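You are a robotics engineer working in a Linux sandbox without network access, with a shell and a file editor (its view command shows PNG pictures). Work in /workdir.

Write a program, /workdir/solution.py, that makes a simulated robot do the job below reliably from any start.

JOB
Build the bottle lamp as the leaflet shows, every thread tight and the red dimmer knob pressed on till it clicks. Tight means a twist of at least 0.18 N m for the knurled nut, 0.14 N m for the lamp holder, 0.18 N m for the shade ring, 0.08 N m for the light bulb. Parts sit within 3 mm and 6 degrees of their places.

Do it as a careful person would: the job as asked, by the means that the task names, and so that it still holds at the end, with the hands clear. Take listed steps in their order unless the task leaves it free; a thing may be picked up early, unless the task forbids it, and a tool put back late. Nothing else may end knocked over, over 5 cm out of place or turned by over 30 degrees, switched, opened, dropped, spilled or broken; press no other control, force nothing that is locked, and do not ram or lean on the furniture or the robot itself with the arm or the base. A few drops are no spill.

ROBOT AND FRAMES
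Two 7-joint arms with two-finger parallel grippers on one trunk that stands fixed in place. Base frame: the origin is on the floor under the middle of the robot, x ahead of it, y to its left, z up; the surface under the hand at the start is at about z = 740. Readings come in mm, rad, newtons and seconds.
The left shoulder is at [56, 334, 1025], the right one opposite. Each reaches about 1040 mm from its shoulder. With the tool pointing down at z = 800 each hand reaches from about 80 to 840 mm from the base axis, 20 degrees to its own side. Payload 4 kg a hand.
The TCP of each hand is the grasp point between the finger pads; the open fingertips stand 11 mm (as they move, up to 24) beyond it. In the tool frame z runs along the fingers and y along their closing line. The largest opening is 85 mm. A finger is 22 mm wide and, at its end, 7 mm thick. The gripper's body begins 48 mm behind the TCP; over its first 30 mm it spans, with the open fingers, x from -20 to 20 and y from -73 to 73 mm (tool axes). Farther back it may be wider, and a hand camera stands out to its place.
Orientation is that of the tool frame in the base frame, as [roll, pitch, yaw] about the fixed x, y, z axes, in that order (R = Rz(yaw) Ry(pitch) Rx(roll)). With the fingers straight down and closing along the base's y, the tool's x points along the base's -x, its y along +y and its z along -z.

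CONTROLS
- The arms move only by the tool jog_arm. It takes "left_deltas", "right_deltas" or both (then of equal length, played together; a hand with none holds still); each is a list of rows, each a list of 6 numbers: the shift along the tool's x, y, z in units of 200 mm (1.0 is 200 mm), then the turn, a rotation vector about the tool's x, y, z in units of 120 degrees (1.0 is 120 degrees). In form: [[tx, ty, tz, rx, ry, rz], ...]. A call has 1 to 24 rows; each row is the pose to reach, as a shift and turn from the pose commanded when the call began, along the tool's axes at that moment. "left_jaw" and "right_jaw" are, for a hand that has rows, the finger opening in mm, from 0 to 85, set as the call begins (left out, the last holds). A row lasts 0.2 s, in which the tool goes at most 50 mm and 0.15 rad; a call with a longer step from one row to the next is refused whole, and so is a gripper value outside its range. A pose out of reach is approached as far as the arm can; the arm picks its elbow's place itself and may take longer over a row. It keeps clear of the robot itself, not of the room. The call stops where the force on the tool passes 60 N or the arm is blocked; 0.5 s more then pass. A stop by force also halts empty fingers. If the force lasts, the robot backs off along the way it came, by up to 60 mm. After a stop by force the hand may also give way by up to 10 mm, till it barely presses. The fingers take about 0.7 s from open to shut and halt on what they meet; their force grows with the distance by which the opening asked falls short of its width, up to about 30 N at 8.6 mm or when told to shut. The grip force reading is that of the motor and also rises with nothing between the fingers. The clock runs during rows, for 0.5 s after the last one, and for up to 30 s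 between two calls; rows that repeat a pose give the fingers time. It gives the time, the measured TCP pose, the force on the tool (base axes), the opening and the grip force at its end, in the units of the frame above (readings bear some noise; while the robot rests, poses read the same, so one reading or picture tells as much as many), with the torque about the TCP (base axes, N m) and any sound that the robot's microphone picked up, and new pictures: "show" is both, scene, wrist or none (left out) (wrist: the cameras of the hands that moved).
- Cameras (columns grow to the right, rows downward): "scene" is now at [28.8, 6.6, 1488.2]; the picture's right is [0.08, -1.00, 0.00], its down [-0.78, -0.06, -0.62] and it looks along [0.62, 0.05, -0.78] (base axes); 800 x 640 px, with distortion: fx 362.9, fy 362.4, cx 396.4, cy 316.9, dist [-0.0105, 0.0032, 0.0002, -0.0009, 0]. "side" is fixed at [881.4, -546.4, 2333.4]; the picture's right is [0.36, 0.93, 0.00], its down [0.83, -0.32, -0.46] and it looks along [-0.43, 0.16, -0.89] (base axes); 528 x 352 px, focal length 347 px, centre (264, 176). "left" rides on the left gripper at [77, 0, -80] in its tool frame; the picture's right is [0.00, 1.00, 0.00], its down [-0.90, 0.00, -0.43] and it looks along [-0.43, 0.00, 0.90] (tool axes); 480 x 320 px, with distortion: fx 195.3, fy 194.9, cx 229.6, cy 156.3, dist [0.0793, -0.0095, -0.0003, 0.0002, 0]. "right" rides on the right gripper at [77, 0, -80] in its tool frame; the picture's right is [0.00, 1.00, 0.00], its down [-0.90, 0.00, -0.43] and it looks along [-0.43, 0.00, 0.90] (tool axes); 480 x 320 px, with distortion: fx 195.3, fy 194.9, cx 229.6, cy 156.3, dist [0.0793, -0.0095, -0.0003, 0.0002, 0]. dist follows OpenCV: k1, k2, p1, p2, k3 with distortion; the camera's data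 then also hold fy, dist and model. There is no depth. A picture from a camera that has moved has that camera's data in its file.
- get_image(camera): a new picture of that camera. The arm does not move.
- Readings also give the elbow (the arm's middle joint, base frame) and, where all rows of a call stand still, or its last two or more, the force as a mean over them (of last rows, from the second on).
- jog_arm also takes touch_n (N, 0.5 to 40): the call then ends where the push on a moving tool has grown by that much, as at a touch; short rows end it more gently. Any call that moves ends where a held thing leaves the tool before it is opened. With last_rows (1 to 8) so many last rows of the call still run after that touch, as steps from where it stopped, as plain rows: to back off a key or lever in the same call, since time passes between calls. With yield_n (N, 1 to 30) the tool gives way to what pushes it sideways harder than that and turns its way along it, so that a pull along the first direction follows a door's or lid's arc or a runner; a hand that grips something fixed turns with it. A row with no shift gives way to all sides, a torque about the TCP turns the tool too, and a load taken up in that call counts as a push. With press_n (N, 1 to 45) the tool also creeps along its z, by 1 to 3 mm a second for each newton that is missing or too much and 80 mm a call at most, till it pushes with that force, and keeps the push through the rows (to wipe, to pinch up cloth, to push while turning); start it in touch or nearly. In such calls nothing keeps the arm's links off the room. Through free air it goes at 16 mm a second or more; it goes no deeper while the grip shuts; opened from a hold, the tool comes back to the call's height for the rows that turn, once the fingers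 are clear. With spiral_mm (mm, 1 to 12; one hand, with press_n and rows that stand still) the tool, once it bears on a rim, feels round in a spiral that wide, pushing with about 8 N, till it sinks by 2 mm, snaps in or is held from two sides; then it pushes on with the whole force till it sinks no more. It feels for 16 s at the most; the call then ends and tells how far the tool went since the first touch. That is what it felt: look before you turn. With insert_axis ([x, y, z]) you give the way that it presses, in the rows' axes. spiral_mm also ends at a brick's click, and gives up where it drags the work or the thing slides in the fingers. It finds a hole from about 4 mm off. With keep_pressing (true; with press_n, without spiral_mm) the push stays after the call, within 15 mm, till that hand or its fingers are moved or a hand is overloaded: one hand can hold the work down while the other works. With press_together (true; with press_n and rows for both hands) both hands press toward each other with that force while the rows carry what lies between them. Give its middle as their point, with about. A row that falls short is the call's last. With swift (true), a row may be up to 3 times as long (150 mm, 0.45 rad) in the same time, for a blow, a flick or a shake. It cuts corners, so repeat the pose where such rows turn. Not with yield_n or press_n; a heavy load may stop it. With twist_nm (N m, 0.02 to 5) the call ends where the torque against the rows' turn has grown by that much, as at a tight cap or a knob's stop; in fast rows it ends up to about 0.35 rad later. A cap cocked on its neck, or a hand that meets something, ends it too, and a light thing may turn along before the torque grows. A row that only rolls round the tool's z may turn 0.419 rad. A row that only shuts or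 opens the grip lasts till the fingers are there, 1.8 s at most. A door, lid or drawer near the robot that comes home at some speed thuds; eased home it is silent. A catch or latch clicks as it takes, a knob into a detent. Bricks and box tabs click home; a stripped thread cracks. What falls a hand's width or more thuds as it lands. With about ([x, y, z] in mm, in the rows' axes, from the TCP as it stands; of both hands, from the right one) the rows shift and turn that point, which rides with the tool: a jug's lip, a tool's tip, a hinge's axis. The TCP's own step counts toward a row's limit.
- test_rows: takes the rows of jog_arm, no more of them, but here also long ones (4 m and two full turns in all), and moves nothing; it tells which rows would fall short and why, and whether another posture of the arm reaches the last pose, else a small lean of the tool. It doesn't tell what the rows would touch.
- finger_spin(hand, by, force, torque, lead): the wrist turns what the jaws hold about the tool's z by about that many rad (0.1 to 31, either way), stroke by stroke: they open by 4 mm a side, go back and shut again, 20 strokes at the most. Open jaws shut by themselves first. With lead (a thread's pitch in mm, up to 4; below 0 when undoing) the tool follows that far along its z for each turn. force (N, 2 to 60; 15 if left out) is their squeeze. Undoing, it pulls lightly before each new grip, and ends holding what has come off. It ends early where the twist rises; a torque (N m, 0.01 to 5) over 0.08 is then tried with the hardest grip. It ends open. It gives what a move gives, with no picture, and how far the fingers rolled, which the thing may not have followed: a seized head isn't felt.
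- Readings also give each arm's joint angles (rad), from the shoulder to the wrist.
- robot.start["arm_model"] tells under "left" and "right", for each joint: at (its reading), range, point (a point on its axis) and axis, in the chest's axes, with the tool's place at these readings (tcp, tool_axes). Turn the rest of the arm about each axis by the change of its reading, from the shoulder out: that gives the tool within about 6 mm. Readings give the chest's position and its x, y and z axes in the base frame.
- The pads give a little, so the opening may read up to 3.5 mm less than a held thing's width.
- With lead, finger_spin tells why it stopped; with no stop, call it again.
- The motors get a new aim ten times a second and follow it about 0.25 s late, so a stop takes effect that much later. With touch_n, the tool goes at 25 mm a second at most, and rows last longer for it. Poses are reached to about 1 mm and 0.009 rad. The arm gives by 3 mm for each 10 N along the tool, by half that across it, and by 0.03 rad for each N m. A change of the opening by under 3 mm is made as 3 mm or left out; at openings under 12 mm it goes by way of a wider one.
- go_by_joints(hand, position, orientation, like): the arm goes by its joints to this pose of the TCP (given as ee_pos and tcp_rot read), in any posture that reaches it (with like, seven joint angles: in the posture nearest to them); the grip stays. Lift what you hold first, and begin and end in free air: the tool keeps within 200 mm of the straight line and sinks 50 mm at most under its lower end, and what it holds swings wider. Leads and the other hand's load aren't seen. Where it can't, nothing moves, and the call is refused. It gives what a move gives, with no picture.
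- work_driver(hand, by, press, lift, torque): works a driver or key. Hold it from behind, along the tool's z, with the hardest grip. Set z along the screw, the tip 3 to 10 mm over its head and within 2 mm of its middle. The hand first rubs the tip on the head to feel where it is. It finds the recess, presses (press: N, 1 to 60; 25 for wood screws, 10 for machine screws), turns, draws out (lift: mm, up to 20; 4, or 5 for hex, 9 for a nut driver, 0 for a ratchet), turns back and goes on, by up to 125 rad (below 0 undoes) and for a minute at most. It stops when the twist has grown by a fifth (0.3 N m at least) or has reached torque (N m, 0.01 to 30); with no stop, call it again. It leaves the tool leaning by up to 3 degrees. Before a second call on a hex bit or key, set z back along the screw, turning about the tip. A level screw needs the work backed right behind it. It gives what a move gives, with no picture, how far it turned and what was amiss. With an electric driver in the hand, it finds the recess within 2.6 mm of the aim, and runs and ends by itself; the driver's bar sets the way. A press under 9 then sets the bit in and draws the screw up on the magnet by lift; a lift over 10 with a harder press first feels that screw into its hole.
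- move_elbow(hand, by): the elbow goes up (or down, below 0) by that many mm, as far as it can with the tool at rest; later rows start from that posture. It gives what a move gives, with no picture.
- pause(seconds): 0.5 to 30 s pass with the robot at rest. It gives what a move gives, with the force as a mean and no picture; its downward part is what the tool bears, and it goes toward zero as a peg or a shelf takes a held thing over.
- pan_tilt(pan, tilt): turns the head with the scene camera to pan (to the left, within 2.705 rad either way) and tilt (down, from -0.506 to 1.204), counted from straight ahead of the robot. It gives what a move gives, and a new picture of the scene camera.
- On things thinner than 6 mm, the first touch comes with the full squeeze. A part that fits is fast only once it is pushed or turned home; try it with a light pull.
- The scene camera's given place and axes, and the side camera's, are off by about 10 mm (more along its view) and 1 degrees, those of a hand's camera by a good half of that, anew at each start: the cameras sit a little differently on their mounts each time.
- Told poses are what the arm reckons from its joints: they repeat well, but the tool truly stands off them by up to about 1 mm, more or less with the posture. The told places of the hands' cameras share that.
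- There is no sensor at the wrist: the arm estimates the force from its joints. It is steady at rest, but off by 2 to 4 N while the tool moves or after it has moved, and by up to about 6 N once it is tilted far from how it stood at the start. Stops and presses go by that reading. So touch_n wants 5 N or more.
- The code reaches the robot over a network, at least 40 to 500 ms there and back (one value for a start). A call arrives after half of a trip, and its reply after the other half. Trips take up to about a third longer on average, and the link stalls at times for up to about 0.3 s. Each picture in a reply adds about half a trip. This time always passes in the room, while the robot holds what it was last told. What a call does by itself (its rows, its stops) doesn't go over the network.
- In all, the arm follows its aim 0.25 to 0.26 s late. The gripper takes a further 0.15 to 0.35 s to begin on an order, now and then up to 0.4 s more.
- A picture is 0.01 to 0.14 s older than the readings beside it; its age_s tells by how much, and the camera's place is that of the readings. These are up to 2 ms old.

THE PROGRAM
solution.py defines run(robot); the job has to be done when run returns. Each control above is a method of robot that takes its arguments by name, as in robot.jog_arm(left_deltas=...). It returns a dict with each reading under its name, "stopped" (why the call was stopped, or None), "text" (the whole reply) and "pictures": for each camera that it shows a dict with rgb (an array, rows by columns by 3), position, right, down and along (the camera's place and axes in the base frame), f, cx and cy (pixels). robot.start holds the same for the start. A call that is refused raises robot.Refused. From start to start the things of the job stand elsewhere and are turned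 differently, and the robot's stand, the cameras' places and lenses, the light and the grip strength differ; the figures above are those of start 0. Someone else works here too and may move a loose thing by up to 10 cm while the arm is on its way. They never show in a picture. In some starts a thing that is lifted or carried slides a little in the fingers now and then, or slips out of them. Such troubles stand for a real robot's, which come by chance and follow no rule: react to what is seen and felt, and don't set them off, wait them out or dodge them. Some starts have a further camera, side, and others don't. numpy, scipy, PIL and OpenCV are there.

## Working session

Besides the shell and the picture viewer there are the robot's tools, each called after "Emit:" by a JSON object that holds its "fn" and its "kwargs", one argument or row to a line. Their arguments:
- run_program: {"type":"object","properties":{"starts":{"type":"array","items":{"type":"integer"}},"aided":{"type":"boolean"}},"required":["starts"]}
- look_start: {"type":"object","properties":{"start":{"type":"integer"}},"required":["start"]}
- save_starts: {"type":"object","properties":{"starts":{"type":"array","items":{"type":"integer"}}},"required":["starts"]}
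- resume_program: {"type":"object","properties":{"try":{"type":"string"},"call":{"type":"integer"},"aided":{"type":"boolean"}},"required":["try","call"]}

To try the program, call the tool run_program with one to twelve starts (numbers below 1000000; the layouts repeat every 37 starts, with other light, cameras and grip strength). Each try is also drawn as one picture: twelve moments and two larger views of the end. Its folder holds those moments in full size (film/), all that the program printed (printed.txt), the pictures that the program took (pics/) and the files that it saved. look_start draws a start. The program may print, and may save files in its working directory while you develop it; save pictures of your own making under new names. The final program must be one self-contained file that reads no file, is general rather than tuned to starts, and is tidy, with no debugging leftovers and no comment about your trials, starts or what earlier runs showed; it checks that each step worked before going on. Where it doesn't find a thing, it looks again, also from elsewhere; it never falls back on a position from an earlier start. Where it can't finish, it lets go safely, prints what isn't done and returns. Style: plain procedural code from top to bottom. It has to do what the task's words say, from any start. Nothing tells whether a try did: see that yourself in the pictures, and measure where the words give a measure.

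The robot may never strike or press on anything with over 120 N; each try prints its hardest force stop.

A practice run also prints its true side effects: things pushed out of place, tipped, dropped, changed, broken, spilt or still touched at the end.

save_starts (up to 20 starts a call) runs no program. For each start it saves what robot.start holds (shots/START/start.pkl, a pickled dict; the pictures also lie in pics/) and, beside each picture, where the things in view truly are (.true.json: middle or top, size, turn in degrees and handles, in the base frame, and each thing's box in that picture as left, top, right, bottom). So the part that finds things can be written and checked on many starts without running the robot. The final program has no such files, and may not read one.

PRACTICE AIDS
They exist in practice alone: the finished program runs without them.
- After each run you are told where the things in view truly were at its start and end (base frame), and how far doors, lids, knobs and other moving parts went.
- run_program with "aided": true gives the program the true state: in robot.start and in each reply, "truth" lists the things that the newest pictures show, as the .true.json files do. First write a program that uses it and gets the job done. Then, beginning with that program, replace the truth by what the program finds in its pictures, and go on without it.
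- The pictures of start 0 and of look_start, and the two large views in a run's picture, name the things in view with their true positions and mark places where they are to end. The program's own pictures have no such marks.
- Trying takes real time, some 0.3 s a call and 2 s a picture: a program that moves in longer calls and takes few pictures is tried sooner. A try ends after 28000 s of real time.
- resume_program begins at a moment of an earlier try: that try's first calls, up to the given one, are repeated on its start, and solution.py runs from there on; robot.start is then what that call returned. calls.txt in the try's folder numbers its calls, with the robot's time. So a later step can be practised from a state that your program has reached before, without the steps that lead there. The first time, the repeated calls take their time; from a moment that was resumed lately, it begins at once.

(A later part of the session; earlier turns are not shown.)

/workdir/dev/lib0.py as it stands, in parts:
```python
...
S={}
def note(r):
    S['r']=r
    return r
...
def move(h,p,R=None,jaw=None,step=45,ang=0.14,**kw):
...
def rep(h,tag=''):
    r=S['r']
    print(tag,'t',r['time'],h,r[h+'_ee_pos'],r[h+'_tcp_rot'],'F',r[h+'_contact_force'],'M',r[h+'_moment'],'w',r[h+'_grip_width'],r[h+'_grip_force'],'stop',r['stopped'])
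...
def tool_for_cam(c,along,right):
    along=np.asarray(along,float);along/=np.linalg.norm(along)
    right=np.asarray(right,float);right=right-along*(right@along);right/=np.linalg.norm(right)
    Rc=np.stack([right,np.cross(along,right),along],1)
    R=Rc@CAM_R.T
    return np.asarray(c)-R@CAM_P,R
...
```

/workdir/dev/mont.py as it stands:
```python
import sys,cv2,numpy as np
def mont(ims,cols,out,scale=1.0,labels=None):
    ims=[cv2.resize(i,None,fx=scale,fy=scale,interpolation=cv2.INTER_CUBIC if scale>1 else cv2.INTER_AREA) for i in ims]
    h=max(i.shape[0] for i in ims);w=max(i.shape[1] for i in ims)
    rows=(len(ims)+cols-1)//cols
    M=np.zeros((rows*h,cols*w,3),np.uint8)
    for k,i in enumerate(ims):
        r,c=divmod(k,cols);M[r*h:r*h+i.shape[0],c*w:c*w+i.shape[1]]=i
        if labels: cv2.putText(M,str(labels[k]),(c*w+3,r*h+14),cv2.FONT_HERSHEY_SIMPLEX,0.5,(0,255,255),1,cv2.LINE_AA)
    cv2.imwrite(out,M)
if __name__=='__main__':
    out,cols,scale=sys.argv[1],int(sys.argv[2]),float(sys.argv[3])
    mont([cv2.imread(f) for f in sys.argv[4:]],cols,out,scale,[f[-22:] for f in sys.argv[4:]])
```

View /workdir/tmp/a.png

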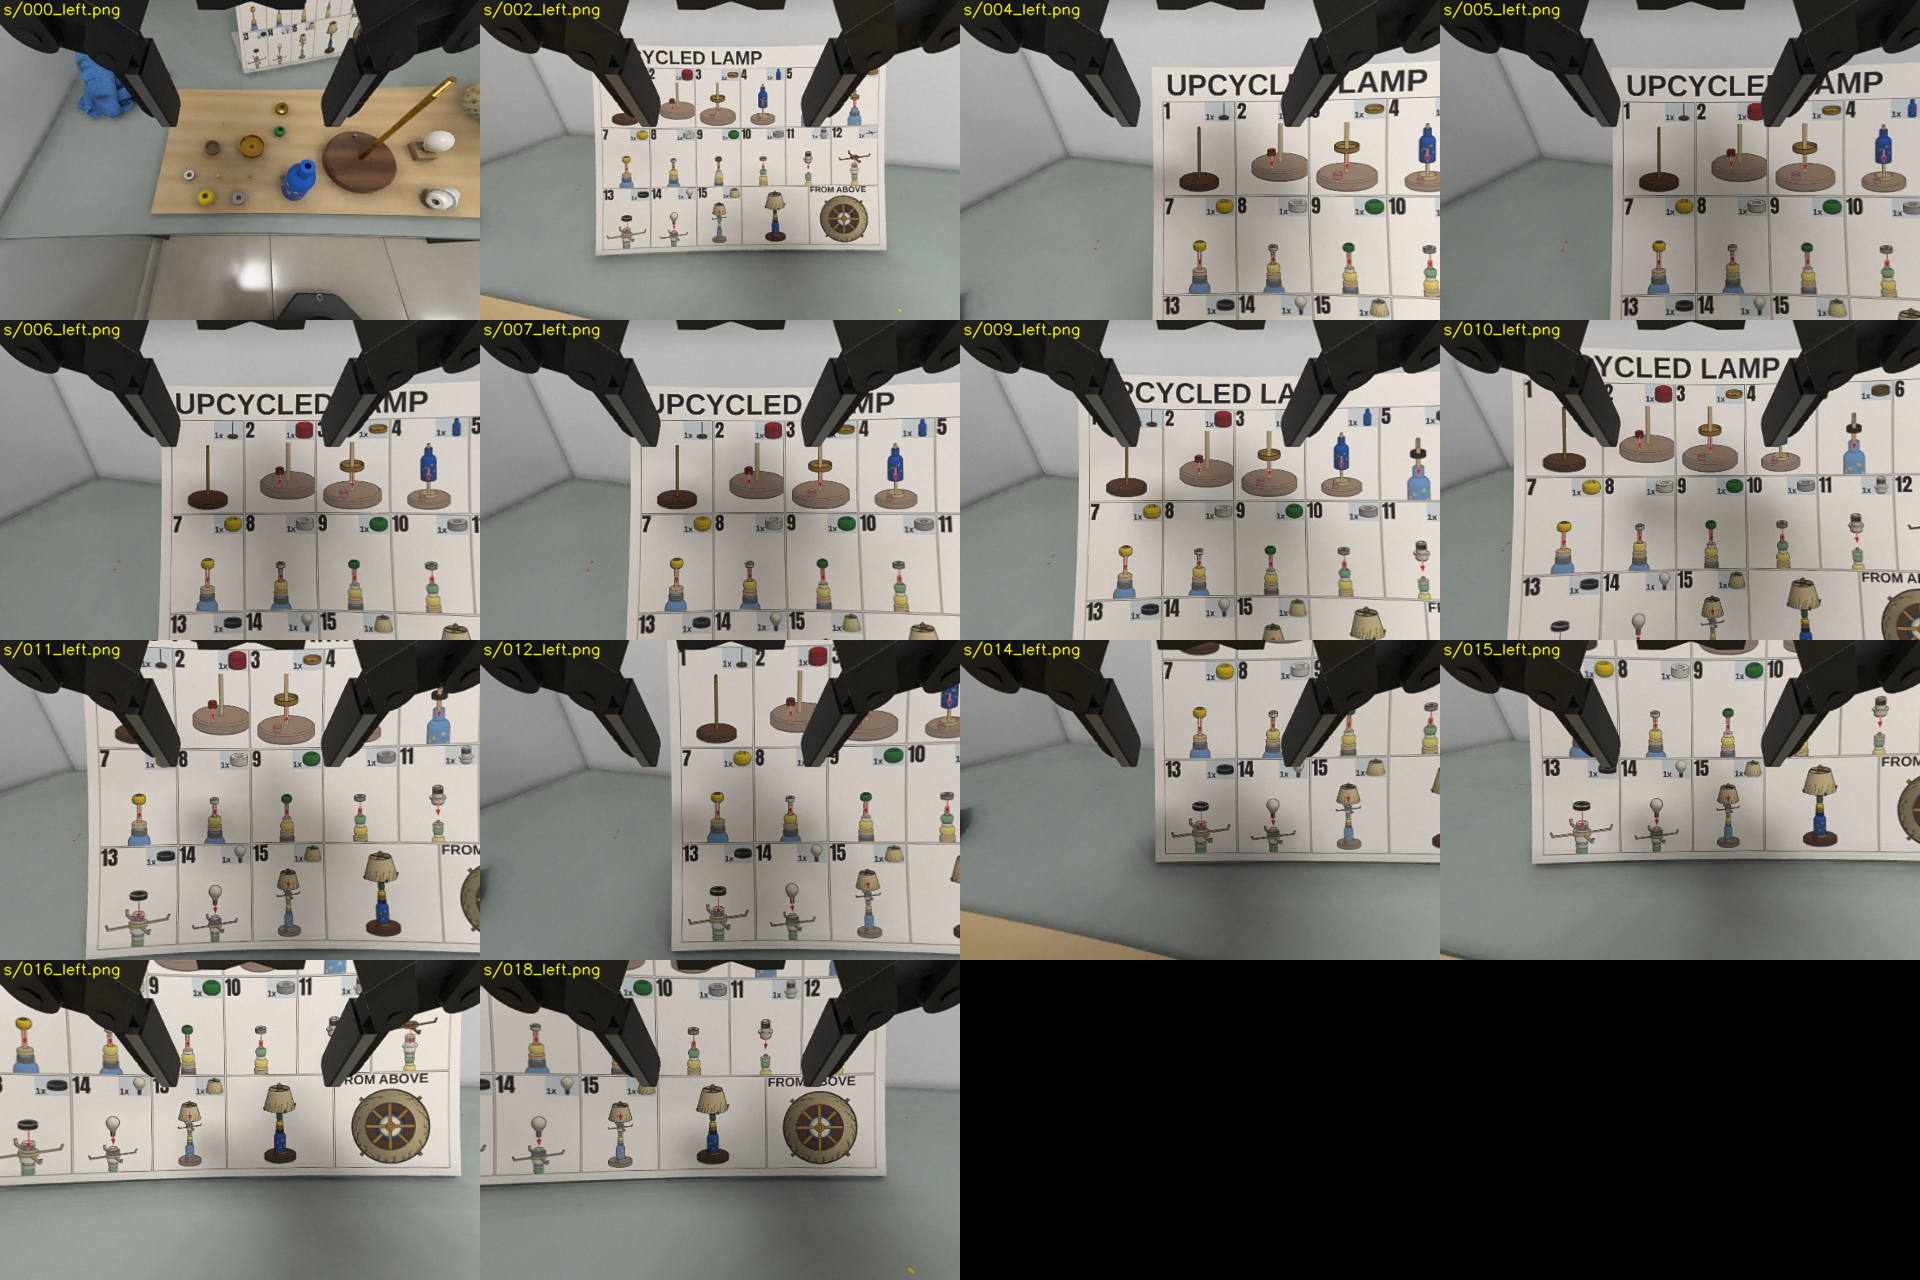

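```bash
cd /workdir; cat dev/lib0.py > solution.py; cat >> solution.py <<'E'
def run(robot):
    S['robot']=robot;note(robot.start)
    a=np.radians(-74);u=np.array([np.cos(a),np.sin(a),0]);hz=np.array([-u[1],u[0],0])
    BL=np.array([770,150,745.])-96*hz-210*u
    up=hz*0.5+np.array([0,0,.866]);n=hz*.866-np.array([0,0,.5])
    move('right',[400,-450,1100]);rep('right')
    h='left'
    move(h,[482,321,1100])
    for v,us in((260,(50,115,180,245,310,375)),(175,(375,310,245,180,115,50)),(85,(50,115,180,245,310,375))):
        for uu in us:
            c=BL+u*uu+up*v-n*135
            p,R=tool_for_cam(c,n,-u)
            r=move(h,p,R,show='wrist');rep(h,str(p.round()))
    print(r['text'])
E
```

```text
(no output)
```

Emit:
{"fn": "run_program", "kwargs": {
  "starts": [30],
  "aided": true
}}

```text
start 30: the program ran to its end; ended at 25 s after 20 calls; force stops 0; side effects: none; picture: runs/004_start30/film.png
truly, at the start (base frame, mm): lamp foot middle [357.0, 33.0, 863.0], turned 11.0 degrees; brass foot cup middle [391.0, 202.0, 755.0], turned 1.0 degrees; drilled bottle middle [522.0, 182.0, 809.0], turned -90.0 degrees; twine collar middle [517.0, 415.0, 756.0], turned -95.0 degrees; brass neck cap middle [265.0, 200.0, 755.0], turned -70.0 degrees; yellow wooden bead middle [409.0, 313.0, 760.0], turned 65.0 degrees; white spacer middle [272.0, 252.0, 754.0], turned -61.0 degrees; green wooden bead middle [476.0, 342.0, 758.0], turned 144.0 degrees; shade carrier middle [308.0, -348.0, 755.0], turned -177.0 degrees; lamp shade middle [501.0, -322.0, 807.0], turned -173.0 degrees; knurled nut middle [344.0, 407.0, 754.0], turned 31.0 degrees; lamp holder middle [236.0, -148.0, 763.0], turned -152.0 degrees; shade ring middle [324.0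, -188.0, 755.0], turned -6.0 degrees; light bulb middle [519.0, -54.0, 765.0], turned 120.0 degrees; dimmer knob middle [572.0, -157.0, 757.0], turned 46.0 degrees; lamp leaflet middle [770.0, 150.0, 873.0], turned -74.0 degrees
truly, at the end (base frame, mm): lamp foot middle [357.0, 33.0, 863.0], turned 11.0 degrees; brass foot cup middle [391.0, 202.0, 755.0], turned 1.0 degrees; drilled bottle middle [522.0, 182.0, 809.0], turned -90.0 degrees; twine collar middle [517.0, 415.0, 756.0], turned -95.0 degrees; yellow wooden bead middle [409.0, 313.0, 760.0], turned 65.0 degrees; green wooden bead middle [476.0, 342.0, 758.0], turned 144.0 degrees; shade carrier middle [308.0, -348.0, 755.0], turned -177.0 degrees; lamp shade middle [501.0, -322.0, 807.0], turned -173.0 degrees; knurled nut middle [344.0, 407.0, 754.0], turned 31.0 degrees; lamp holder middle [236.0, -148.0, 763.0], turned -152.0 degrees; shade ring middle [324.0, -188.0, 755.0], turned -6.0 degrees; light bulb middle [519.0, -54.0, 765.0], turned 120.0 degrees; dimmer knob middle [572.0, -157.0, 757.0], turned 46.0 degrees; lamp leaflet middle [770.0, 150.0, 873.0], turned -74.0 degrees; lamp project board middle [422.0, 22.0, 752.0], turned -90.0 degrees; checked tea towel middle [611.0, -561.0, 761.0], its own corners [[739.0, -549.0, 742.0], [618.0, -489.0, 742.0], [557.0, -621.0, 741.0], [598.0, -622.0, 742.0]], 17% lying open
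 1.0, -0.6] M [-0.03, 0.07, -0.03] w 85.2 0.0 stop None
[782.  49. 942.] t 14.9 left [784.2, 174.6, 1009.3] [-3.138, 0.614, -2.89] F [0.2, -1.2, 0.9] M [0.19, 0.01, 0.21] w 85.2 0.1 stop None
[764. 112. 942.] t 16.0 left [782.0, 169.0, 1003.0] [-3.138, 0.614, -2.89] F [-0.6, -0.2, -1.6] M [-0.05, -0.27, 0.11] w 85.2 0.1 stop None
[746. 174. 942.] t 17.1 left [744.9, 174.4, 941.3] [3.14, 0.606, -2.864] F [0.2, -0.8, -0.9] M [0.17, -0.11, 0.12] w 85.2 0.1 stop None
[728. 237. 942.] t 18.1 left [727.9, 236.4, 942.3] [-3.14, 0.6, -2.864] F [-0.1, -2.0, -1.0] M [0.3, -0.11, 0.12] w 85.2 0.1 stop None
[710. 299. 942.] t 19.2 left [709.8, 299.3, 940.9] [-3.14, 0.602, -2.862] F [-1.3, -0.4, -0.3] M [0.19, -0.26, -0.05] w 85.2 0.0 stop None
[667. 287. 864.] t 20.2 left [666.2, 287.8, 864.4] [3.14, 0.602, -2.855] F [-2.1, 1.5, -0.6] M [-0.05, -0.47, -0.03] w 85.2 0.0 stop None
[685. 224. 864.] t 21.3 left [684.3, 223.3, 862.9] [3.136, 0.599, -2.864] F [-1.1, -0.8, -0.8] M [0.06, -0.26, 0.27] w 85.2 0.1 stop None
[702. 162. 864.] t 22.3 left [703.1, 161.7, 865.0] [3.142, 0.601, -2.862] F [-1.1, 2.5, -0.8] M [-0.32, -0.25, -0.12] w 85.2 0.1 stop None
[720.  99. 864.] t 23.4 left [716.4, 109.8, 863.9] [-3.14, 0.598, -2.87] F [-0.6, 1.5, -0.4] M [-0.04, -0.18, -0.19] w 85.2 0.0 stop None
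[738.  37. 864.] t 24.2 left [716.1, 108.7, 863.7] [-3.138, 0.6, -2.869] F [-1.8, 2.1, -0.9] M [-0.17, -0.37, -0.26] w 85.2 0.2 stop None
[756. -26. 864.] t 25.0 left [716.8, 106.9, 863.3] [-3.138, 0.6, -2.869] F [-0.3, -0.2, 1.1] M [0.07, 0.0, -0.06] w 85.2 0.1 stop None
time: 25.0
left_ee_pos: [716.8, 106.9, 863.3]
left_tcp_rot: [-3.138, 0.6, -2.869]
left_contact_force: [-0.3, -0.2, 1.1]
left_moment: [0.07, 0.0, -0.06]
left_grip_width: 85.2
left_grip_force: 0.1
left_joint angles: [1.114, 1.48, 1.78, 1.435, -1.552, 1.192, -3.07]
left_elbow: [257.1, -41.0, 1056.9]
left hand out of reach, approached as far as the arm can: row 1 (row 1: joint 7 at its end (1 is at the shoulder); short by 33.0 mm and 0.0 rad)
right_ee_pos: [400.3, -448.8, 1099.7]
right_tcp_rot: [-3.14, 0.0, -3.14]
right_contact_force: [1.0, -1.9, 1.2]
right_moment: [0.34, 0.05, -0.05]
right_grip_width: 85.2
right_grip_force: 0.0
right_joint angles: [-1.321, 0.389, -1.41, 1.538, 0.386, 1.541, 3.056]
right_elbow: [88.2, -482.0, 1415.9]
left joints allow a turn about the tool's z of: [6.109, 0.0]
chest position: [0.0, -0.0, 1024.6]
chest axes: [[1.0, 0.0, 0.0], [0.0, 1.0, 0.0], [0.0, 0.0, 1.0]]
head pan, tilt: [-0.169, 1.08]
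```

```bash
cd /workdir; cat runs/004_start30/printed.txt | cut -c1-100 | head -22; python3 - <<'E'
import cv2,glob,sys
sys.path.insert(0,'dev')
from mont import mont
fs=sorted(glob.glob('runs/004_start30/pics/*left.png'))[1:]
mont([cv2.imread(f)[::-1,::-1] for f in fs],4,'tmp/a.png',1.0,[f[-14:] for f in fs])
E
```

```text
 t 3.0 right [400.0, -449.0, 1099.9] [-3.14, 0.0, -3.14] F [1.0, -2.4, 0.5] M [0.49, 0.07, 0.13] w 8
[ 751.  311. 1015.] t 6.1 left [750.3, 310.4, 1014.1] [3.14, 0.593, -2.864] F [-0.1, -0.4, -0.8] M [
[ 769.  248. 1015.] t 7.2 left [768.5, 248.4, 1015.9] [-3.14, 0.604, -2.86] F [-0.8, -0.6, -0.1] M [
[ 787.  186. 1015.] t 10.5 left [785.0, 186.9, 1014.2] [-3.138, 0.611, -2.867] F [-0.9, 1.8, -0.8] M
[ 804.  123. 1015.] t 11.4 left [784.8, 187.8, 1014.5] [-3.136, 0.61, -2.866] F [-0.9, 1.9, -0.8] M 
[ 822.   61. 1015.] t 12.2 left [784.9, 186.4, 1014.5] [-3.136, 0.611, -2.875] F [0.1, 0.9, -0.2] M 
[ 8.400e+02 -1.000e+00  1.015e+03] t 13.1 left [785.6, 185.5, 1014.4] [-3.136, 0.611, -2.875] F [1.2
[799. -13. 942.] t 13.9 left [785.3, 184.3, 1013.4] [-3.136, 0.611, -2.875] F [0.0, 1.0, -0.6] M [-0
[782.  49. 942.] t 14.9 left [784.2, 174.6, 1009.3] [-3.138, 0.614, -2.89] F [0.2, -1.2, 0.9] M [0.1
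[764. 112. 942.] t 16.0 left [782.0, 169.0, 1003.0] [-3.138, 0.614, -2.89] F [-0.6, -0.2, -1.6] M [-
[746. 174. 942.] t 17.1 left [744.9, 174.4, 941.3] [3.14, 0.606, -2.864] F [0.2, -0.8, -0.9] M [0.17
[728. 237. 942.] t 18.1 left [727.9, 236.4, 942.3] [-3.14, 0.6, -2.864] F [-0.1, -2.0, -1.0] M [0.3,
[710. 299. 942.] t 19.2 left [709.8, 299.3, 940.9] [-3.14, 0.602, -2.862] F [-1.3, -0.4, -0.3] M [0.
[667. 287. 864.] t 20.2 left [666.2, 287.8, 864.4] [3.14, 0.602, -2.855] F [-2.1, 1.5, -0.6] M [-0.0
[685. 224. 864.] t 21.3 left [684.3, 223.3, 862.9] [3.136, 0.599, -2.864] F [-1.1, -0.8, -0.8] M [0.
[702. 162. 864.] t 22.3 left [703.1, 161.7, 865.0] [3.142, 0.601, -2.862] F [-1.1, 2.5, -0.8] M [-0.
[720.  99. 864.] t 23.4 left [716.4, 109.8, 863.9] [-3.14, 0.598, -2.87] F [-0.6, 1.5, -0.4] M [-0.0
[738.  37. 864.] t 24.2 left [716.1, 108.7, 863.7] [-3.138, 0.6, -2.869] F [-1.8, 2.1, -0.9] M [-0.1
[756. -26. 864.] t 25.0 left [716.8, 106.9, 863.3] [-3.138, 0.6, -2.869] F [-0.3, -0.2, 1.1] M [0.07
time: 25.0
left_ee_pos: [716.8, 106.9, 863.3]
left_tcp_rot: [-3.138, 0.6, -2.869]
```

View /workdir/tmp/a.png

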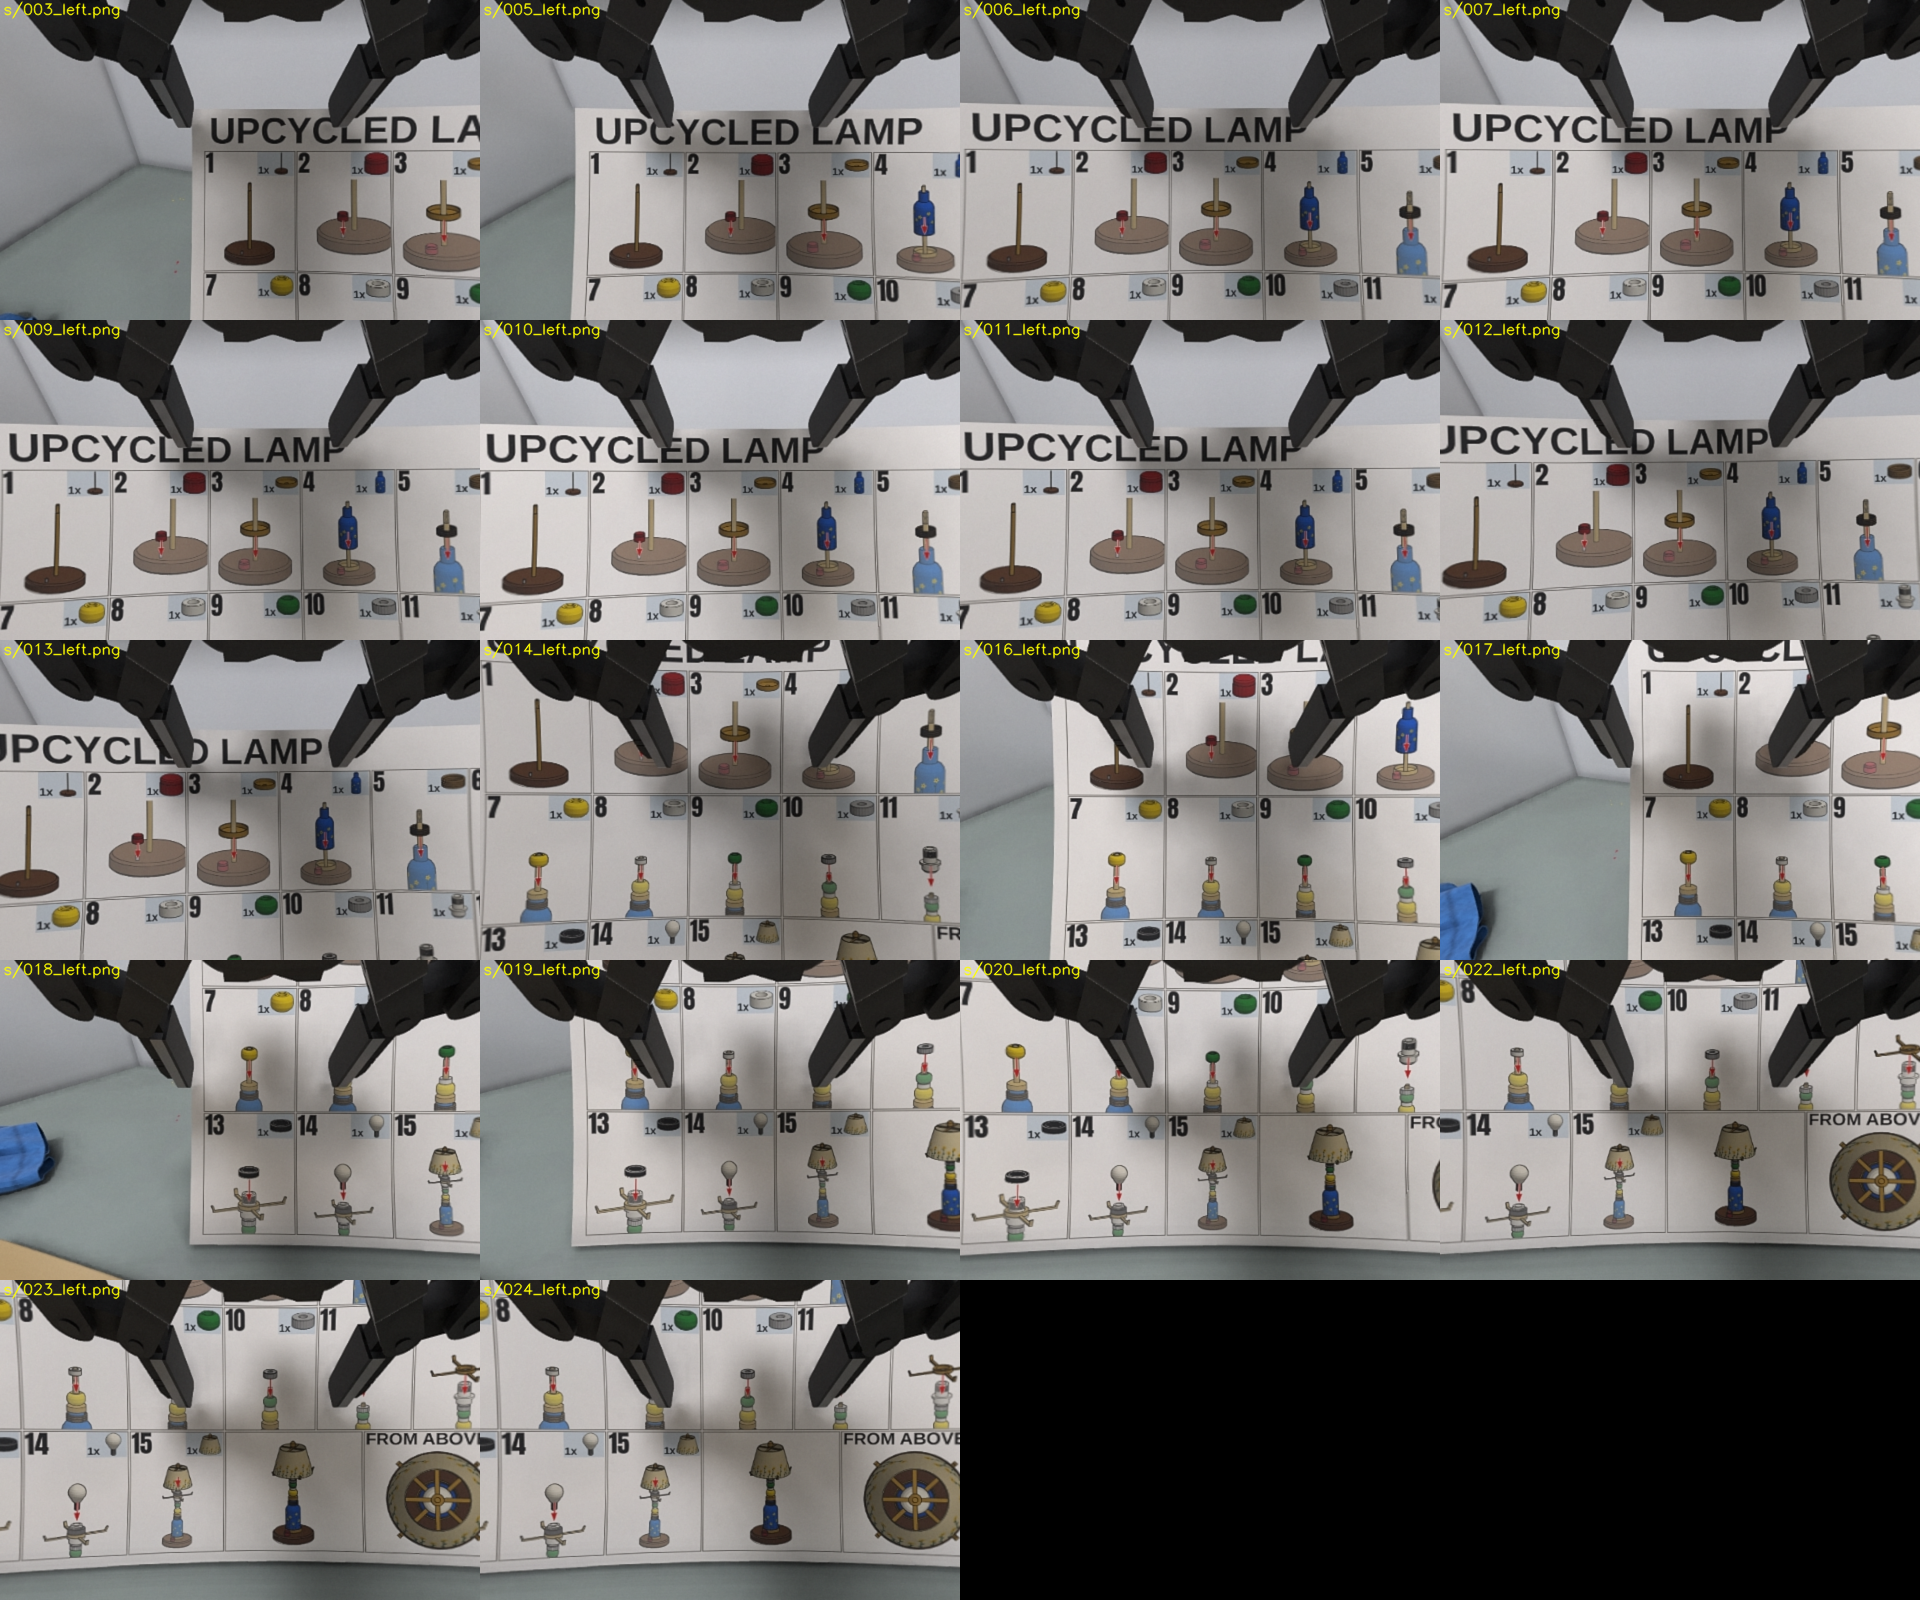

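```bash
cd /workdir; cat > dev/kin.py <<'E'
import numpy as np
from scipy.spatial.transform import Rotation as Rot
def skew(a): return np.array([[0,-a[2],a[1]],[a[2],0,-a[0]],[-a[1],a[0],0]])
def rot(axis,ang):
    K=skew(axis); return np.eye(3)+np.sin(ang)*K+(1-np.cos(ang))*K@K
def arm(start,h):
    m=start['arm_model'][h];c=np.array(start['chest position']);A=np.array(start['chest axes']).T
    ax=np.array(m['axis'])@A.T; ax/=np.linalg.norm(ax,axis=1)[:,None]
    U,_,V=np.linalg.svd(A@np.array(m['tool_axes']).T)
    return dict(at=np.array(m['at']),lim=np.array(m['range']),pt=np.array(m['point'])@A.T+c,ax=ax,tcp=A@m['tcp']+c,R=U@V)
def fk(m,q):
    R=np.eye(3);t=np.zeros(3);P=[];A=[]
    for i in range(7):
        P.append(R@m['pt'][i]+t);A.append(R@m['ax'][i])
        Q=rot(m['ax'][i],q[i]-m['at'][i]); t=t+R@(m['pt'][i]-Q@m['pt'][i]);R=R@Q
    return R@m['tcp']+t,R@m['R'],np.array(P),np.array(A)
E
python3 - <<'E'
import sys;sys.path.insert(0,'dev')
from kin import *
import pickle
np.set_printoptions(precision=2,suppress=True,linewidth=170)
for s in range(0,37,2):
    st=pickle.load(open(f'shots/{s}/start.pkl','rb'))
    print(s,np.array(st['left_joint angles']),np.array(st['right_joint angles']),st['left_tcp_rot'],st['right_tcp_rot'])
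for s in (0,30):
  st=pickle.load(open(f'shots/{s}/start.pkl','rb'))
  for h in('left','right'):
    m=arm(st,h);p,R,P,A=fk(m,np.zeros(7));print(p,R,P,A,sep='\n')
st=pickle.load(open(f'shots/0/start.pkl','rb'))
print(fk(arm(st,'left'),[0.421, 1.442, -0.658, 0.061, 1.047, 1.18, 2.405])[0],'[893.9, 58.7, 857.4]')
E
```

```text
0 [-0.85  0.49 -1.4   1.55  0.49  1.51  2.58] [ 0.15  0.6  -0.55  1.21  0.3   1.41  2.47] [3.138, 0.003, -3.138] [-3.141, 0.0, -3.14]
2 [-0.37  0.39 -0.78  1.51  0.28  1.36  2.71] [ 0.37  0.46 -0.36  1.38  0.16  1.33  2.41] [-3.141, 0.0, -3.14] [3.14, 0.0, 3.141]
4 [-0.07  0.41 -0.52  1.37  0.2   1.41  2.69] [-0.55  0.58 -1.22  1.52  0.54  1.42  2.45] [3.142, 0.0, -3.142] [3.141, 0.002, -3.14]
6 [ 2.42 -0.75  1.44  1.46  0.76  1.74  2.26] [ 0.29  0.39 -0.39  1.32  0.14  1.47  2.47] [3.141, 0.002, -3.14] [-3.141, 0.0, 3.141]
8 [-0.08  0.26 -0.64  1.48  0.16  1.45  2.58] [-0.78  0.64 -1.5   1.58  0.64  1.52  2.4 ] [-3.142, 0.0, -3.14] [3.142, 0.002, 3.14]
10 [-0.07  0.53 -0.7   1.33  0.34  1.4   2.52] [-0.6   0.6  -1.38  1.42  0.59  1.58  2.42] [3.142, 0.0, 3.141] [-3.141, 0.002, -3.14]
12 [ 2.18 -0.72  1.32  1.56  0.71  1.74  2.34] [ 0.13  0.58 -0.54  1.22  0.29  1.42  2.5 ] [-3.141, 0.0, -3.14] [3.141, 0.0, -3.142]
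14 [-0.16  0.39 -0.53  1.52  0.2   1.29  2.75] [ 0.13  0.36 -0.56  1.31  0.18  1.53  2.47] [-3.14, -0.001, 3.136] [3.14, 0.0, 3.14]
16 [ 0.22  0.34 -0.42  1.35  0.14  1.48  2.51] [-0.51  0.38 -1.25  1.5   0.36  1.52  2.4 ] [3.142, 0.0, -3.142] [-3.141, 0.0, -3.14]
18 [-0.47  0.62 -1.23  1.45  0.58  1.48  2.39] [ 0.05  0.58 -0.64  1.26  0.34  1.4   2.47] [-3.142, 0.0, -3.14] [3.142, 0.0, 3.141]
20 [-0.37  0.47 -0.86  1.56  0.37  1.28  2.6 ] [ 0.17  0.41 -0.54  1.45  0.21  1.35  2.42] [-3.142, -0.002, -3.141] [-3.142, 0.0, -3.14]
22 [ 2.38 -0.77  1.39  1.48  0.77  1.76  2.25] [ 0.14  0.34 -0.53  1.34  0.17  1.51  2.49] [-3.141, 0.0, 3.142] [-3.142, 0.0, 3.14]
24 [-0.09  0.3  -0.36  1.44  0.11  1.42  2.87] [-0.51  0.53 -1.2   1.39  0.49  1.55  2.49] [-3.141, 0.0, -3.14] [-3.141, 0.0, -3.142]
26 [-0.98  0.57 -1.62  1.54  0.57  1.62  2.53] [ 0.36  0.4  -0.34  1.2   0.13  1.57  2.46] [-3.14, 0.002, -3.14] [-3.142, 0.0, -3.138]
28 [-0.1   0.52 -0.74  1.32  0.35  1.43  2.52] [-0.2   0.55 -0.83  1.43  0.41  1.34  2.49] [3.14, 0.002, 3.14] [3.142, 0.0, 3.141]
30 [ 0.7   0.4   0.98  1.62 -0.34  1.3  -2.8 ] [-0.22  0.3  -0.84  1.51  0.23  1.43  2.52] [3.14, -0.001, 3.14] [3.142, 0.002, -3.14]
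32 [ 0.47  0.44  0.97  1.42 -0.36  1.47 -2.65] [ 0.71  0.3  -0.06  1.45  0.02  1.39  2.37] [3.141, 0.002, -3.14] [3.142, 0.002, -3.142]
34 [-0.6   0.76 -1.31  1.37  0.73  1.54  2.5 ] [ 0.17  0.35 -0.49  1.38  0.16  1.45  2.49] [-3.141, 0.002, -3.141] [3.141, 0.002, 3.14]
36 [ 2.17 -0.75  1.33  1.64  0.73  1.68  2.32] [ 0.26  0.4  -0.44  1.37  0.17  1.4   2.44] [-3.138, 0.002, -3.14] [-3.141, 0.0, 3.142]
[  59.74  328.66 2069.5 ]
[[-1.  0.  0.]
 [-0. -1.  0.]
 [ 0.  0.  1.]]
[[  59.77  329.92  896.5 ]
 [  59.76  335.24 1024.9 ]
 [  59.79  341.67 1235.3 ]
 [  59.83  335.25 1445.68]
 [  59.87  328.94 1654.07]
 [  59.85  328.81 1760.  ]
 [  59.81  328.65 1927.5 ]]
[[ 0.  0. -1.]
 [-0.  1.  0.]
 [ 0.  0.  1.]
 [-0.  1. -0.]
 [ 0.  0.  1.]
 [-0.  1. -0.]
 [ 0.  0.  1.]]
[  59.89 -328.69 2069.55]
[[-1.  0. -0.]
 [-0. -1. -0.]
 [-0. -0.  1.]]
[[  60.03 -330.08  896.5 ]
 [  60.01 -335.44 1024.9 ]
 [  60.01 -341.82 1235.32]
 [  60.03 -335.53 1445.66]
 [  59.96 -329.11 1654.09]
 [  59.94 -328.91 1760.05]
 [  59.94 -328.72 1927.55]]
[[ 0.  0.  1.]
 [-0.  1.  0.]
 [ 0. -0. -1.]
 [-0.  1. -0.]
 [-0.  0. -1.]
 [-0.  1.  0.]
 [ 0.  0. -1.]]
[  59.83  328.85 2069.26]
[[-1.  0. -0.]
 [-0. -1.  0.]
 [-0.  0.  1.]]
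[[  59.87  330.02  896.2 ]
 [  59.91  335.41 1024.6 ]
 [  59.91  341.78 1234.97]
 [  59.85  335.46 1445.38]
 [  59.91  329.06 1653.77]
 [  59.83  328.88 1759.76]
 [  59.84  328.75 1927.26]]
[[ 0.  0. -1.]
 [-0.  1.  0.]
 [-0. -0.  1.]
 [-0.  1.  0.]
 [-0. -0.  1.]
 [-0.  1. -0.]
 [-0.  0.  1.]]
[  60.19 -328.53 2069.17]
[[-1.  0.  0.]
 [-0. -1.  0.]
 [ 0.  0.  1.]]
[[  60.13 -329.98  896.2 ]
 [  60.1  -335.31 1024.6 ]
 [  60.1  -341.75 1235.01]
 [  60.2  -335.37 1445.34]
 [  60.19 -329.04 1653.73]
 [  60.14 -328.81 1759.67]
 [  60.15 -328.6  1927.17]]
[[ 0.  0.  1.]
 [-0.  1.  0.]
 [-0. -0. -1.]
 [-0.  1. -0.]
 [-0.  0. -1.]
 [-0.  1. -0.]
 [-0. -0. -1.]]
[894.19  59.47 857.68] [893.9, 58.7, 857.4]
```

```bash
cd /workdir; cat > dev/lib1.py <<'E'
import numpy as np, cv2, json, pickle
from scipy.spatial.transform import Rotation as Rot
np.set_printoptions(precision=2,suppress=True,linewidth=170)
S={'truth':{}}
def skew(a): return np.array([[0,-a[2],a[1]],[a[2],0,-a[0]],[-a[1],a[0],0]])
def rot(axis,ang):
    K=skew(axis); return np.eye(3)+np.sin(ang)*K+(1-np.cos(ang))*K@K
def arm(start,h):
    m=start['arm_model'][h];c=np.array(start['chest position']);A=np.array(start['chest axes']).T
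    ax=np.array(m['axis'])@A.T; ax/=np.linalg.norm(ax,axis=1)[:,None]
    U,_,V=np.linalg.svd(A@np.array(m['tool_axes']).T)
    return dict(at=np.array(m['at']),lim=np.array(m['range']),pt=np.array(m['point'])@A.T+c,ax=ax,tcp=A@m['tcp']+c,R=U@V)
def fk(m,q):
    R=np.eye(3);t=np.zeros(3);P=[];A=[]
    for i in range(7):
        P.append(R@m['pt'][i]+t);A.append(R@m['ax'][i])
        Q=rot(m['ax'][i],q[i]-m['at'][i]); t=t+R@(m['pt'][i]-Q@m['pt'][i]);R=R@Q
    return R@m['tcp']+t,R@m['R'],np.array(P),np.array(A)
def ik(m,p,R,q,n=60):
    q=np.array(q,float);W=np.array([0.2,0,1,0,0.3,0,0.1])
    for it in range(n):
        p1,R1,P,A=fk(m,q)
        e=np.r_[(p-p1)/400,Rot.from_matrix(R@R1.T).as_rotvec()]
        J=np.r_[np.cross(A,p1-P).T/400,A.T]
        Ji=J.T@np.linalg.inv(J@J.T+1e-4*np.eye(6))
        dq=Ji@e
        if it<n-8:dq+=(np.eye(7)-Ji@J)@(-0.3*W*q)
        q=np.clip(q+dq*min(1,0.4/max(1e-9,np.abs(dq).max())),m['lim'][:,0]+.05,m['lim'][:,1]-.05)
    return q,np.linalg.norm(e)
def posture(h,p,R):
    m=S['arm'][h];w=p-309*R[:,2]-m['pt'][1];az=np.arctan2(w[1],w[0])*m['ax'][0][2]
    best=None
    for q5,q6 in((0,1.3),(0,-1.0),(1.4,1),(-1.4,1)):
      for q7 in(0,2,-2):
        q,e=ik(m,np.asarray(p,float),R,[az,.5,0,1.4,q5,q6,q7],40)
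        c=e*1e3+abs(q[2])+.3*abs(q[4])+.1*abs(q[6])
        if best is None or c<best[0]:best=(c,q,e)
        if e<1e-3 and abs(q[2])<.5 and abs(q[4])<1.6:return q,e
    return best[1],best[2]
def note(r):
    S['r']=r
    tr=r.get('truth') or []
    if isinstance(tr,dict):tr=tr['things']
    for t in tr:S['truth'][t['name']]=t
    return r
def init(robot):
    S['robot']=robot;note(robot.start)
    S['arm']={h:arm(robot.start,h) for h in('left','right')}
def pose(h):
    r=S['r']
    return np.array(r[h+'_ee_pos'],float), Rot.from_euler('xyz',r[h+'_tcp_rot']).as_matrix()
def down(az=0.0,tilt=0.0):
    "camera on the side az (deg); tilt>0 raises the camera side, fingers pointing toward az"
    return rot([0,0,1],np.radians(az))@rot([0,1,0],-np.radians(tilt))@np.diag([1.,-1,-1])
def rows_to(h,p,R,step=45,ang=0.14):
    p0,R0=pose(h)
    d=R0.T@(np.asarray(p,float)-p0); w=Rot.from_matrix(R0.T@R).as_rotvec()
    n=max(1,int(np.ceil(max(np.linalg.norm(d)/step,np.linalg.norm(w)/ang))))
    return [list(np.r_[d*k/n/200,w*k/n/np.radians(120)]) for k in range(1,n+1)]
def jog(h,rows,jaw=None,**kw):
    a={h+'_deltas':[[float(x) for x in r] for r in rows]}
    if jaw is not None:a[h+'_jaw']=float(jaw)
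    return note(S['robot'].jog_arm(**a,**kw))
def move(h,p,R=None,jaw=None,step=45,ang=0.14,**kw):
    if R is None:R=pose(h)[1]
    for _ in range(6):
        rows=rows_to(h,p,R,step,ang)
        if len(rows)<=24:
            r=jog(h,rows,jaw,**kw);break
        r=jog(h,rows[:24],jaw,**{k:v for k,v in kw.items() if k!='show'})
        if r['stopped']:break
    return r
def shift(h,d,**kw):
    return move(h,pose(h)[0]+np.asarray(d,float),**kw)
def grip(h,w,**kw): return jog(h,[[0]*6],w,**kw)
def gbj(h,p,R):
    q,e=posture(h,np.asarray(p,float),R)
    if e>1e-2:print('unreachable',h,p,e,q)
    return note(S['robot'].go_by_joints(hand=h,position=[float(x) for x in p],orientation=[float(x) for x in Rot.from_matrix(R).as_euler('xyz')],like=[float(x) for x in q]))
def snap(c):
    r=S['robot'].get_image(camera=c)
    tr=r.get('truth') or []
    if isinstance(tr,dict):tr=tr['things']
    for t in tr:S['truth'][t['name']]=t
    return r['pictures'][c]
def T(n): return np.array(S['truth'][n]['centre'],float)
def rep(h,tag=''):
    r=S['r']
    print(tag,'| t',r['time'],h,r[h+'_ee_pos'],r[h+'_tcp_rot'],'F',r[h+'_contact_force'],'M',r[h+'_moment'],'w',r[h+'_grip_width'],r[h+'_grip_force'],'q',np.array(r[h+'_joint angles']),r['stopped'] or '')
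    std=('time','left_','right_','chest','head')
    for l in r['text'].split('\n'):
        if not l.startswith(std) and 'joints allow' not in l:print('     >>',l[:400])
CAM_P=np.array([77.,0,-80]); _a=np.arctan2(.43,.9)
CAM_R=np.array([[0,1,0],[-np.cos(_a),0,-np.sin(_a)],[-np.sin(_a),0,np.cos(_a)]]).T
def tool_for_cam(c,along,right):
    along=np.asarray(along,float);along/=np.linalg.norm(along)
    right=np.asarray(right,float);right=right-along*(right@along);right/=np.linalg.norm(right)
    Rc=np.stack([right,np.cross(along,right),along],1)
    R=Rc@CAM_R.T
    return np.asarray(c)-R@CAM_P,R
def ray(p,uv):
    K=np.array([[p['f'],0,p['cx']],[0,p.get('fy',p['f']),p['cy']],[0,0,1]])
    n=cv2.undistortPoints(np.asarray(uv,float).reshape(-1,1,2),K,np.asarray(p.get('dist',np.zeros(5)),float)).reshape(-1,2)
    return n[:,:1]*p['right']+n[:,1:]*p['down']+p['along']
def on_plane(p,uv,z):
    d=ray(p,uv);return p['position']+d*((z-p['position'][2])/d[:,2:])
E
cat dev/lib1.py > solution.py; cat >> solution.py <<'E'
def run(robot):
    init(robot)
    print(str(robot.start.get('truth'))[:600])
    P={n:T(n) for n in S['truth']}
    gbj('right',[400,-350,1150],down(0));rep('right')
    gbj('left',[400,350,1150],down(0));rep('left')
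    show=np.array([400,60,1100.])
    def survey(h,o,names,sgn):
        Ro=down(90*sgn,75)
        Ro=down(sgn*60,90)
        far=show-Ro@np.array([77,0,-5])
        gbj(o,far-Ro[:,2]*150,Ro);rep(o,'observer')
        for n,zg,az in names:
            c=P[n]
            move(h,[c[0],c[1],1080],down(az),jaw=85)
            move(h,[c[0],c[1],zg+45],show='wrist')
            move(h,[c[0],c[1],zg],step=15);rep(h,n+' down')
            grip(h,0,show='wrist');rep(h,n+' grip')
            move(h,[c[0],c[1],1100]);move(h,show,down(sgn*60));rep(h,n+' show')
            move(o,far,Ro);rep(o);snap(o)
            move(o,far+[0,0,-35],Ro);snap(o)
            move(o,far+[0,0,-75]+Ro[:,2]*15,Ro);snap(o)
            move(o,far-Ro[:,2]*150,Ro)
            move(h,[c[0],c[1],1100],down(az));move(h,[c[0],c[1],zg+30]);move(h,[c[0],c[1],zg],step=10)
            w=S['r'][h+'_grip_width'];grip(h,min(85,w+15));rep(h,n+' back')
            move(h,[c[0],c[1],1080])
    survey('left','right',[('brass foot cup',772,0),('twine collar',775,0),('brass neck cap',775,90),('yellow wooden bead',780,0),('white spacer',773,0),('green wooden bead',777,45),('knurled nut',773,0),('drilled bottle',870,0)],1)
E
```

```text
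(no output)
```

Emit:
{"fn": "run_program", "kwargs": {
  "starts": [0],
  "aided": true
}}

```text
start 0: the program crashed; ended at 16 s after 3 calls; force stops 0; side effects: none; picture: runs/005_start0/film.png
truly, at the start (base frame, mm): lamp foot middle [562.0, 79.0, 863.0], turned 94.0 degrees; brass foot cup middle [603.0, 310.0, 755.0], turned 179.0 degrees; drilled bottle middle [500.0, 221.0, 809.0], turned 153.0 degrees; twine collar middle [599.0, 402.0, 756.0], turned 159.0 degrees; brass neck cap middle [717.0, 232.0, 755.0], turned 148.0 degrees; yellow wooden bead middle [479.0, 404.0, 760.0], turned 124.0 degrees; white spacer middle [529.0, 446.0, 754.0], turned -73.0 degrees; green wooden bead middle [644.0, 242.0, 758.0], turned -87.0 degrees; shade carrier middle [528.0, -322.0, 755.0], turned -102.0 degrees; lamp shade middle [716.0, -273.0, 807.0], turned 76.0 degrees; knurled nut middle [478.0, 337.0, 754.0], turned -162.0 degrees; lamp holder middle [480.0, -54.0, 768.0], turned -66.0 degrees; shade ring middle [458.0, -183.0, 755.0], turned 73.0 degrees; light bulb middle [588.0, -66.0, 783.0], turned -90.0 degrees; dimmer knob middle [739.0, 95.0, 757.0], turned -136.0 degrees; lamp project board middle [619.0, 84.0, 752.0], turned -90.0 degrees
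truly, at the end (base frame, mm): lamp foot middle [562.0, 79.0, 863.0], turned 94.0 degrees; brass foot cup middle [603.0, 310.0, 755.0], turned 179.0 degrees; drilled bottle middle [500.0, 221.0, 809.0], turned 153.0 degrees; twine collar middle [599.0, 402.0, 756.0], turned 159.0 degrees; brass neck cap middle [717.0, 232.0, 755.0], turned 148.0 degrees; yellow wooden bead middle [479.0, 404.0, 760.0], turned 124.0 degrees; white spacer middle [529.0, 446.0, 754.0], turned -73.0 degrees; green wooden bead middle [644.0, 242.0, 758.0], turned -87.0 degrees; shade carrier middle [528.0, -322.0, 755.0], turned -102.0 degrees; lamp shade middle [716.0, -273.0, 807.0], turned 76.0 degrees; knurled nut middle [478.0, 337.0, 754.0], turned -162.0 degrees; lamp holder middle [480.0, -54.0, 768.0], turned -66.0 degrees; shade ring middle [458.0, -183.0, 755.0], turned 73.0 degrees; light bulb middle [588.0, -66.0, 783.0], turned -90.0 degrees; dimmer knob middle [739.0, 95.0, 757.0], turned -136.0 degrees
0, 'foot_top_z': [749.0, 869.0]}, {'name': 'twine collar', 'centre': [599.0, 402.0, 756.0], 'size': [37.0, 37.0, 14.0], 'yaw': 159.0, 'tilt': 0, 'foot_top_z': [749.0, 763.0]}, {'name': 'brass neck cap', '
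 | t 7.7 right [399.9, -350.1, 1150.2] [-3.14, 0.003, 0.0] F [0.3, 0.9, 1.1] M [0.04, 0.23, 0.03] w 85.1 0.0 q [-0.03  0.07  0.04  1.46 -0.    1.62  0.07] 
 | t 15.8 left [400.0, 350.1, 1150.1] [3.141, 0.002, -0.002] F [1.4, 0.2, -2.1] M [0.19, 0.23, -0.03] w 85.1 0.1 q [-0.1   0.07 -0.04  1.46  0.    1.62  0.06] 
unreachable right [ 327.5   -65.57 1023.  ] 0.34293974763881985 [ 0.27  0.83  0.55  2.48 -1.76  1.99  3.  ]
solution.py:133: UserWarning: Gimbal lock detected. Setting third angle to zero since it is not possible to uniquely determine all angles.
  survey('left','right',[('brass foot cup',772,0),('twine collar',775,0),('brass neck cap',775,90),('yellow wooden bead',780,0),('white spacer',773,0),('green wooden bead',777,45),('knurled nut',773,0),('drilled bottle',870,0)],1)
Traceback (most recent call last):
  File "solution.py", line 133, in run
    survey('left','right',[('brass foot cup',772,0),('twine collar',775,0),('brass neck cap',775,90),('yellow wooden bead',780,0),('white spacer',773,0),('green wooden bead',777,45),('knurled nut',773,0),('drilled bottle',870,0)],1)
    ~~~~~~^^^^^^^^^^^^^^^^^^^^^^^^^^^^^^^^^^^^^^^^^^^^^^^^^^^^^^^^^^^^^^^^^^^^^^^^^^^^^^^^^^^^^^^^^^^^^^^^^^^^^^^^^^^^^^^^^^^^^^^^^^^^^^^^^^^^^^^^^^^^^^^^^^^^^^^^^^^^^^^^^^^^^^^^^^^^^^^^^^^^^^^^^^^^^^^^^^^^^^^^^^^^^^^^^^^^^^^^^^^^^^
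  File "solution.py", line 118, in survey
    gbj(o,far-Ro[:,2]*150,Ro);rep(o,'observer')
    ~~~^^^^^^^^^^^^^^^^^^^^^^
  File "solution.py", line 79, in gbj
    return note(S['robot'].go_by_joints(hand=h,position=[float(x) for x in p],orientation=[float(x) for x in Rot.from_matrix(R).as_euler('xyz')],like=[float(x) for x in q]))
                ~~~~~~~~~~~~~~~~~~~~~~~^^^^^^^^^^^^^^^^^^^^^^^^^^^^^^^^^^^^^^^^^^^^^^^^^^^^^^^^^^^^^^^^^^^^^^^^^^^^^^^^^^^^^^^^^^^^^^^^^^^^^^^^^^^^^^^^^^^^^^^^^^^^^^^^^^^^^
Refused: it found no way there; nothing moved
```

```bash
cd /workdir; sed -i 's/show=np.array(\[400,60,1100.\])/show=np.array([620,200,1160.])/; s/Ro=down(sgn\*60,90)/Ro=down(sgn*45,88)/; s/down(sgn\*60)/down(sgn*45)/; s/print(str(robot.start.get(.truth.))\[:600\])/pass/; s/\[c\[0\],c\[1\],1100\]/[c[0],c[1],1130]/g' solution.py; tail -28 solution.py | head -12
```

```text
    d=ray(p,uv);return p['position']+d*((z-p['position'][2])/d[:,2:])
def run(robot):
    init(robot)
    pass
    P={n:T(n) for n in S['truth']}
    gbj('right',[400,-350,1150],down(0));rep('right')
    gbj('left',[400,350,1150],down(0));rep('left')
    show=np.array([620,200,1160.])
    def survey(h,o,names,sgn):
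        Ro=down(90*sgn,75)
        Ro=down(sgn*45,88)
        far=show-Ro@np.array([77,0,-5])
```

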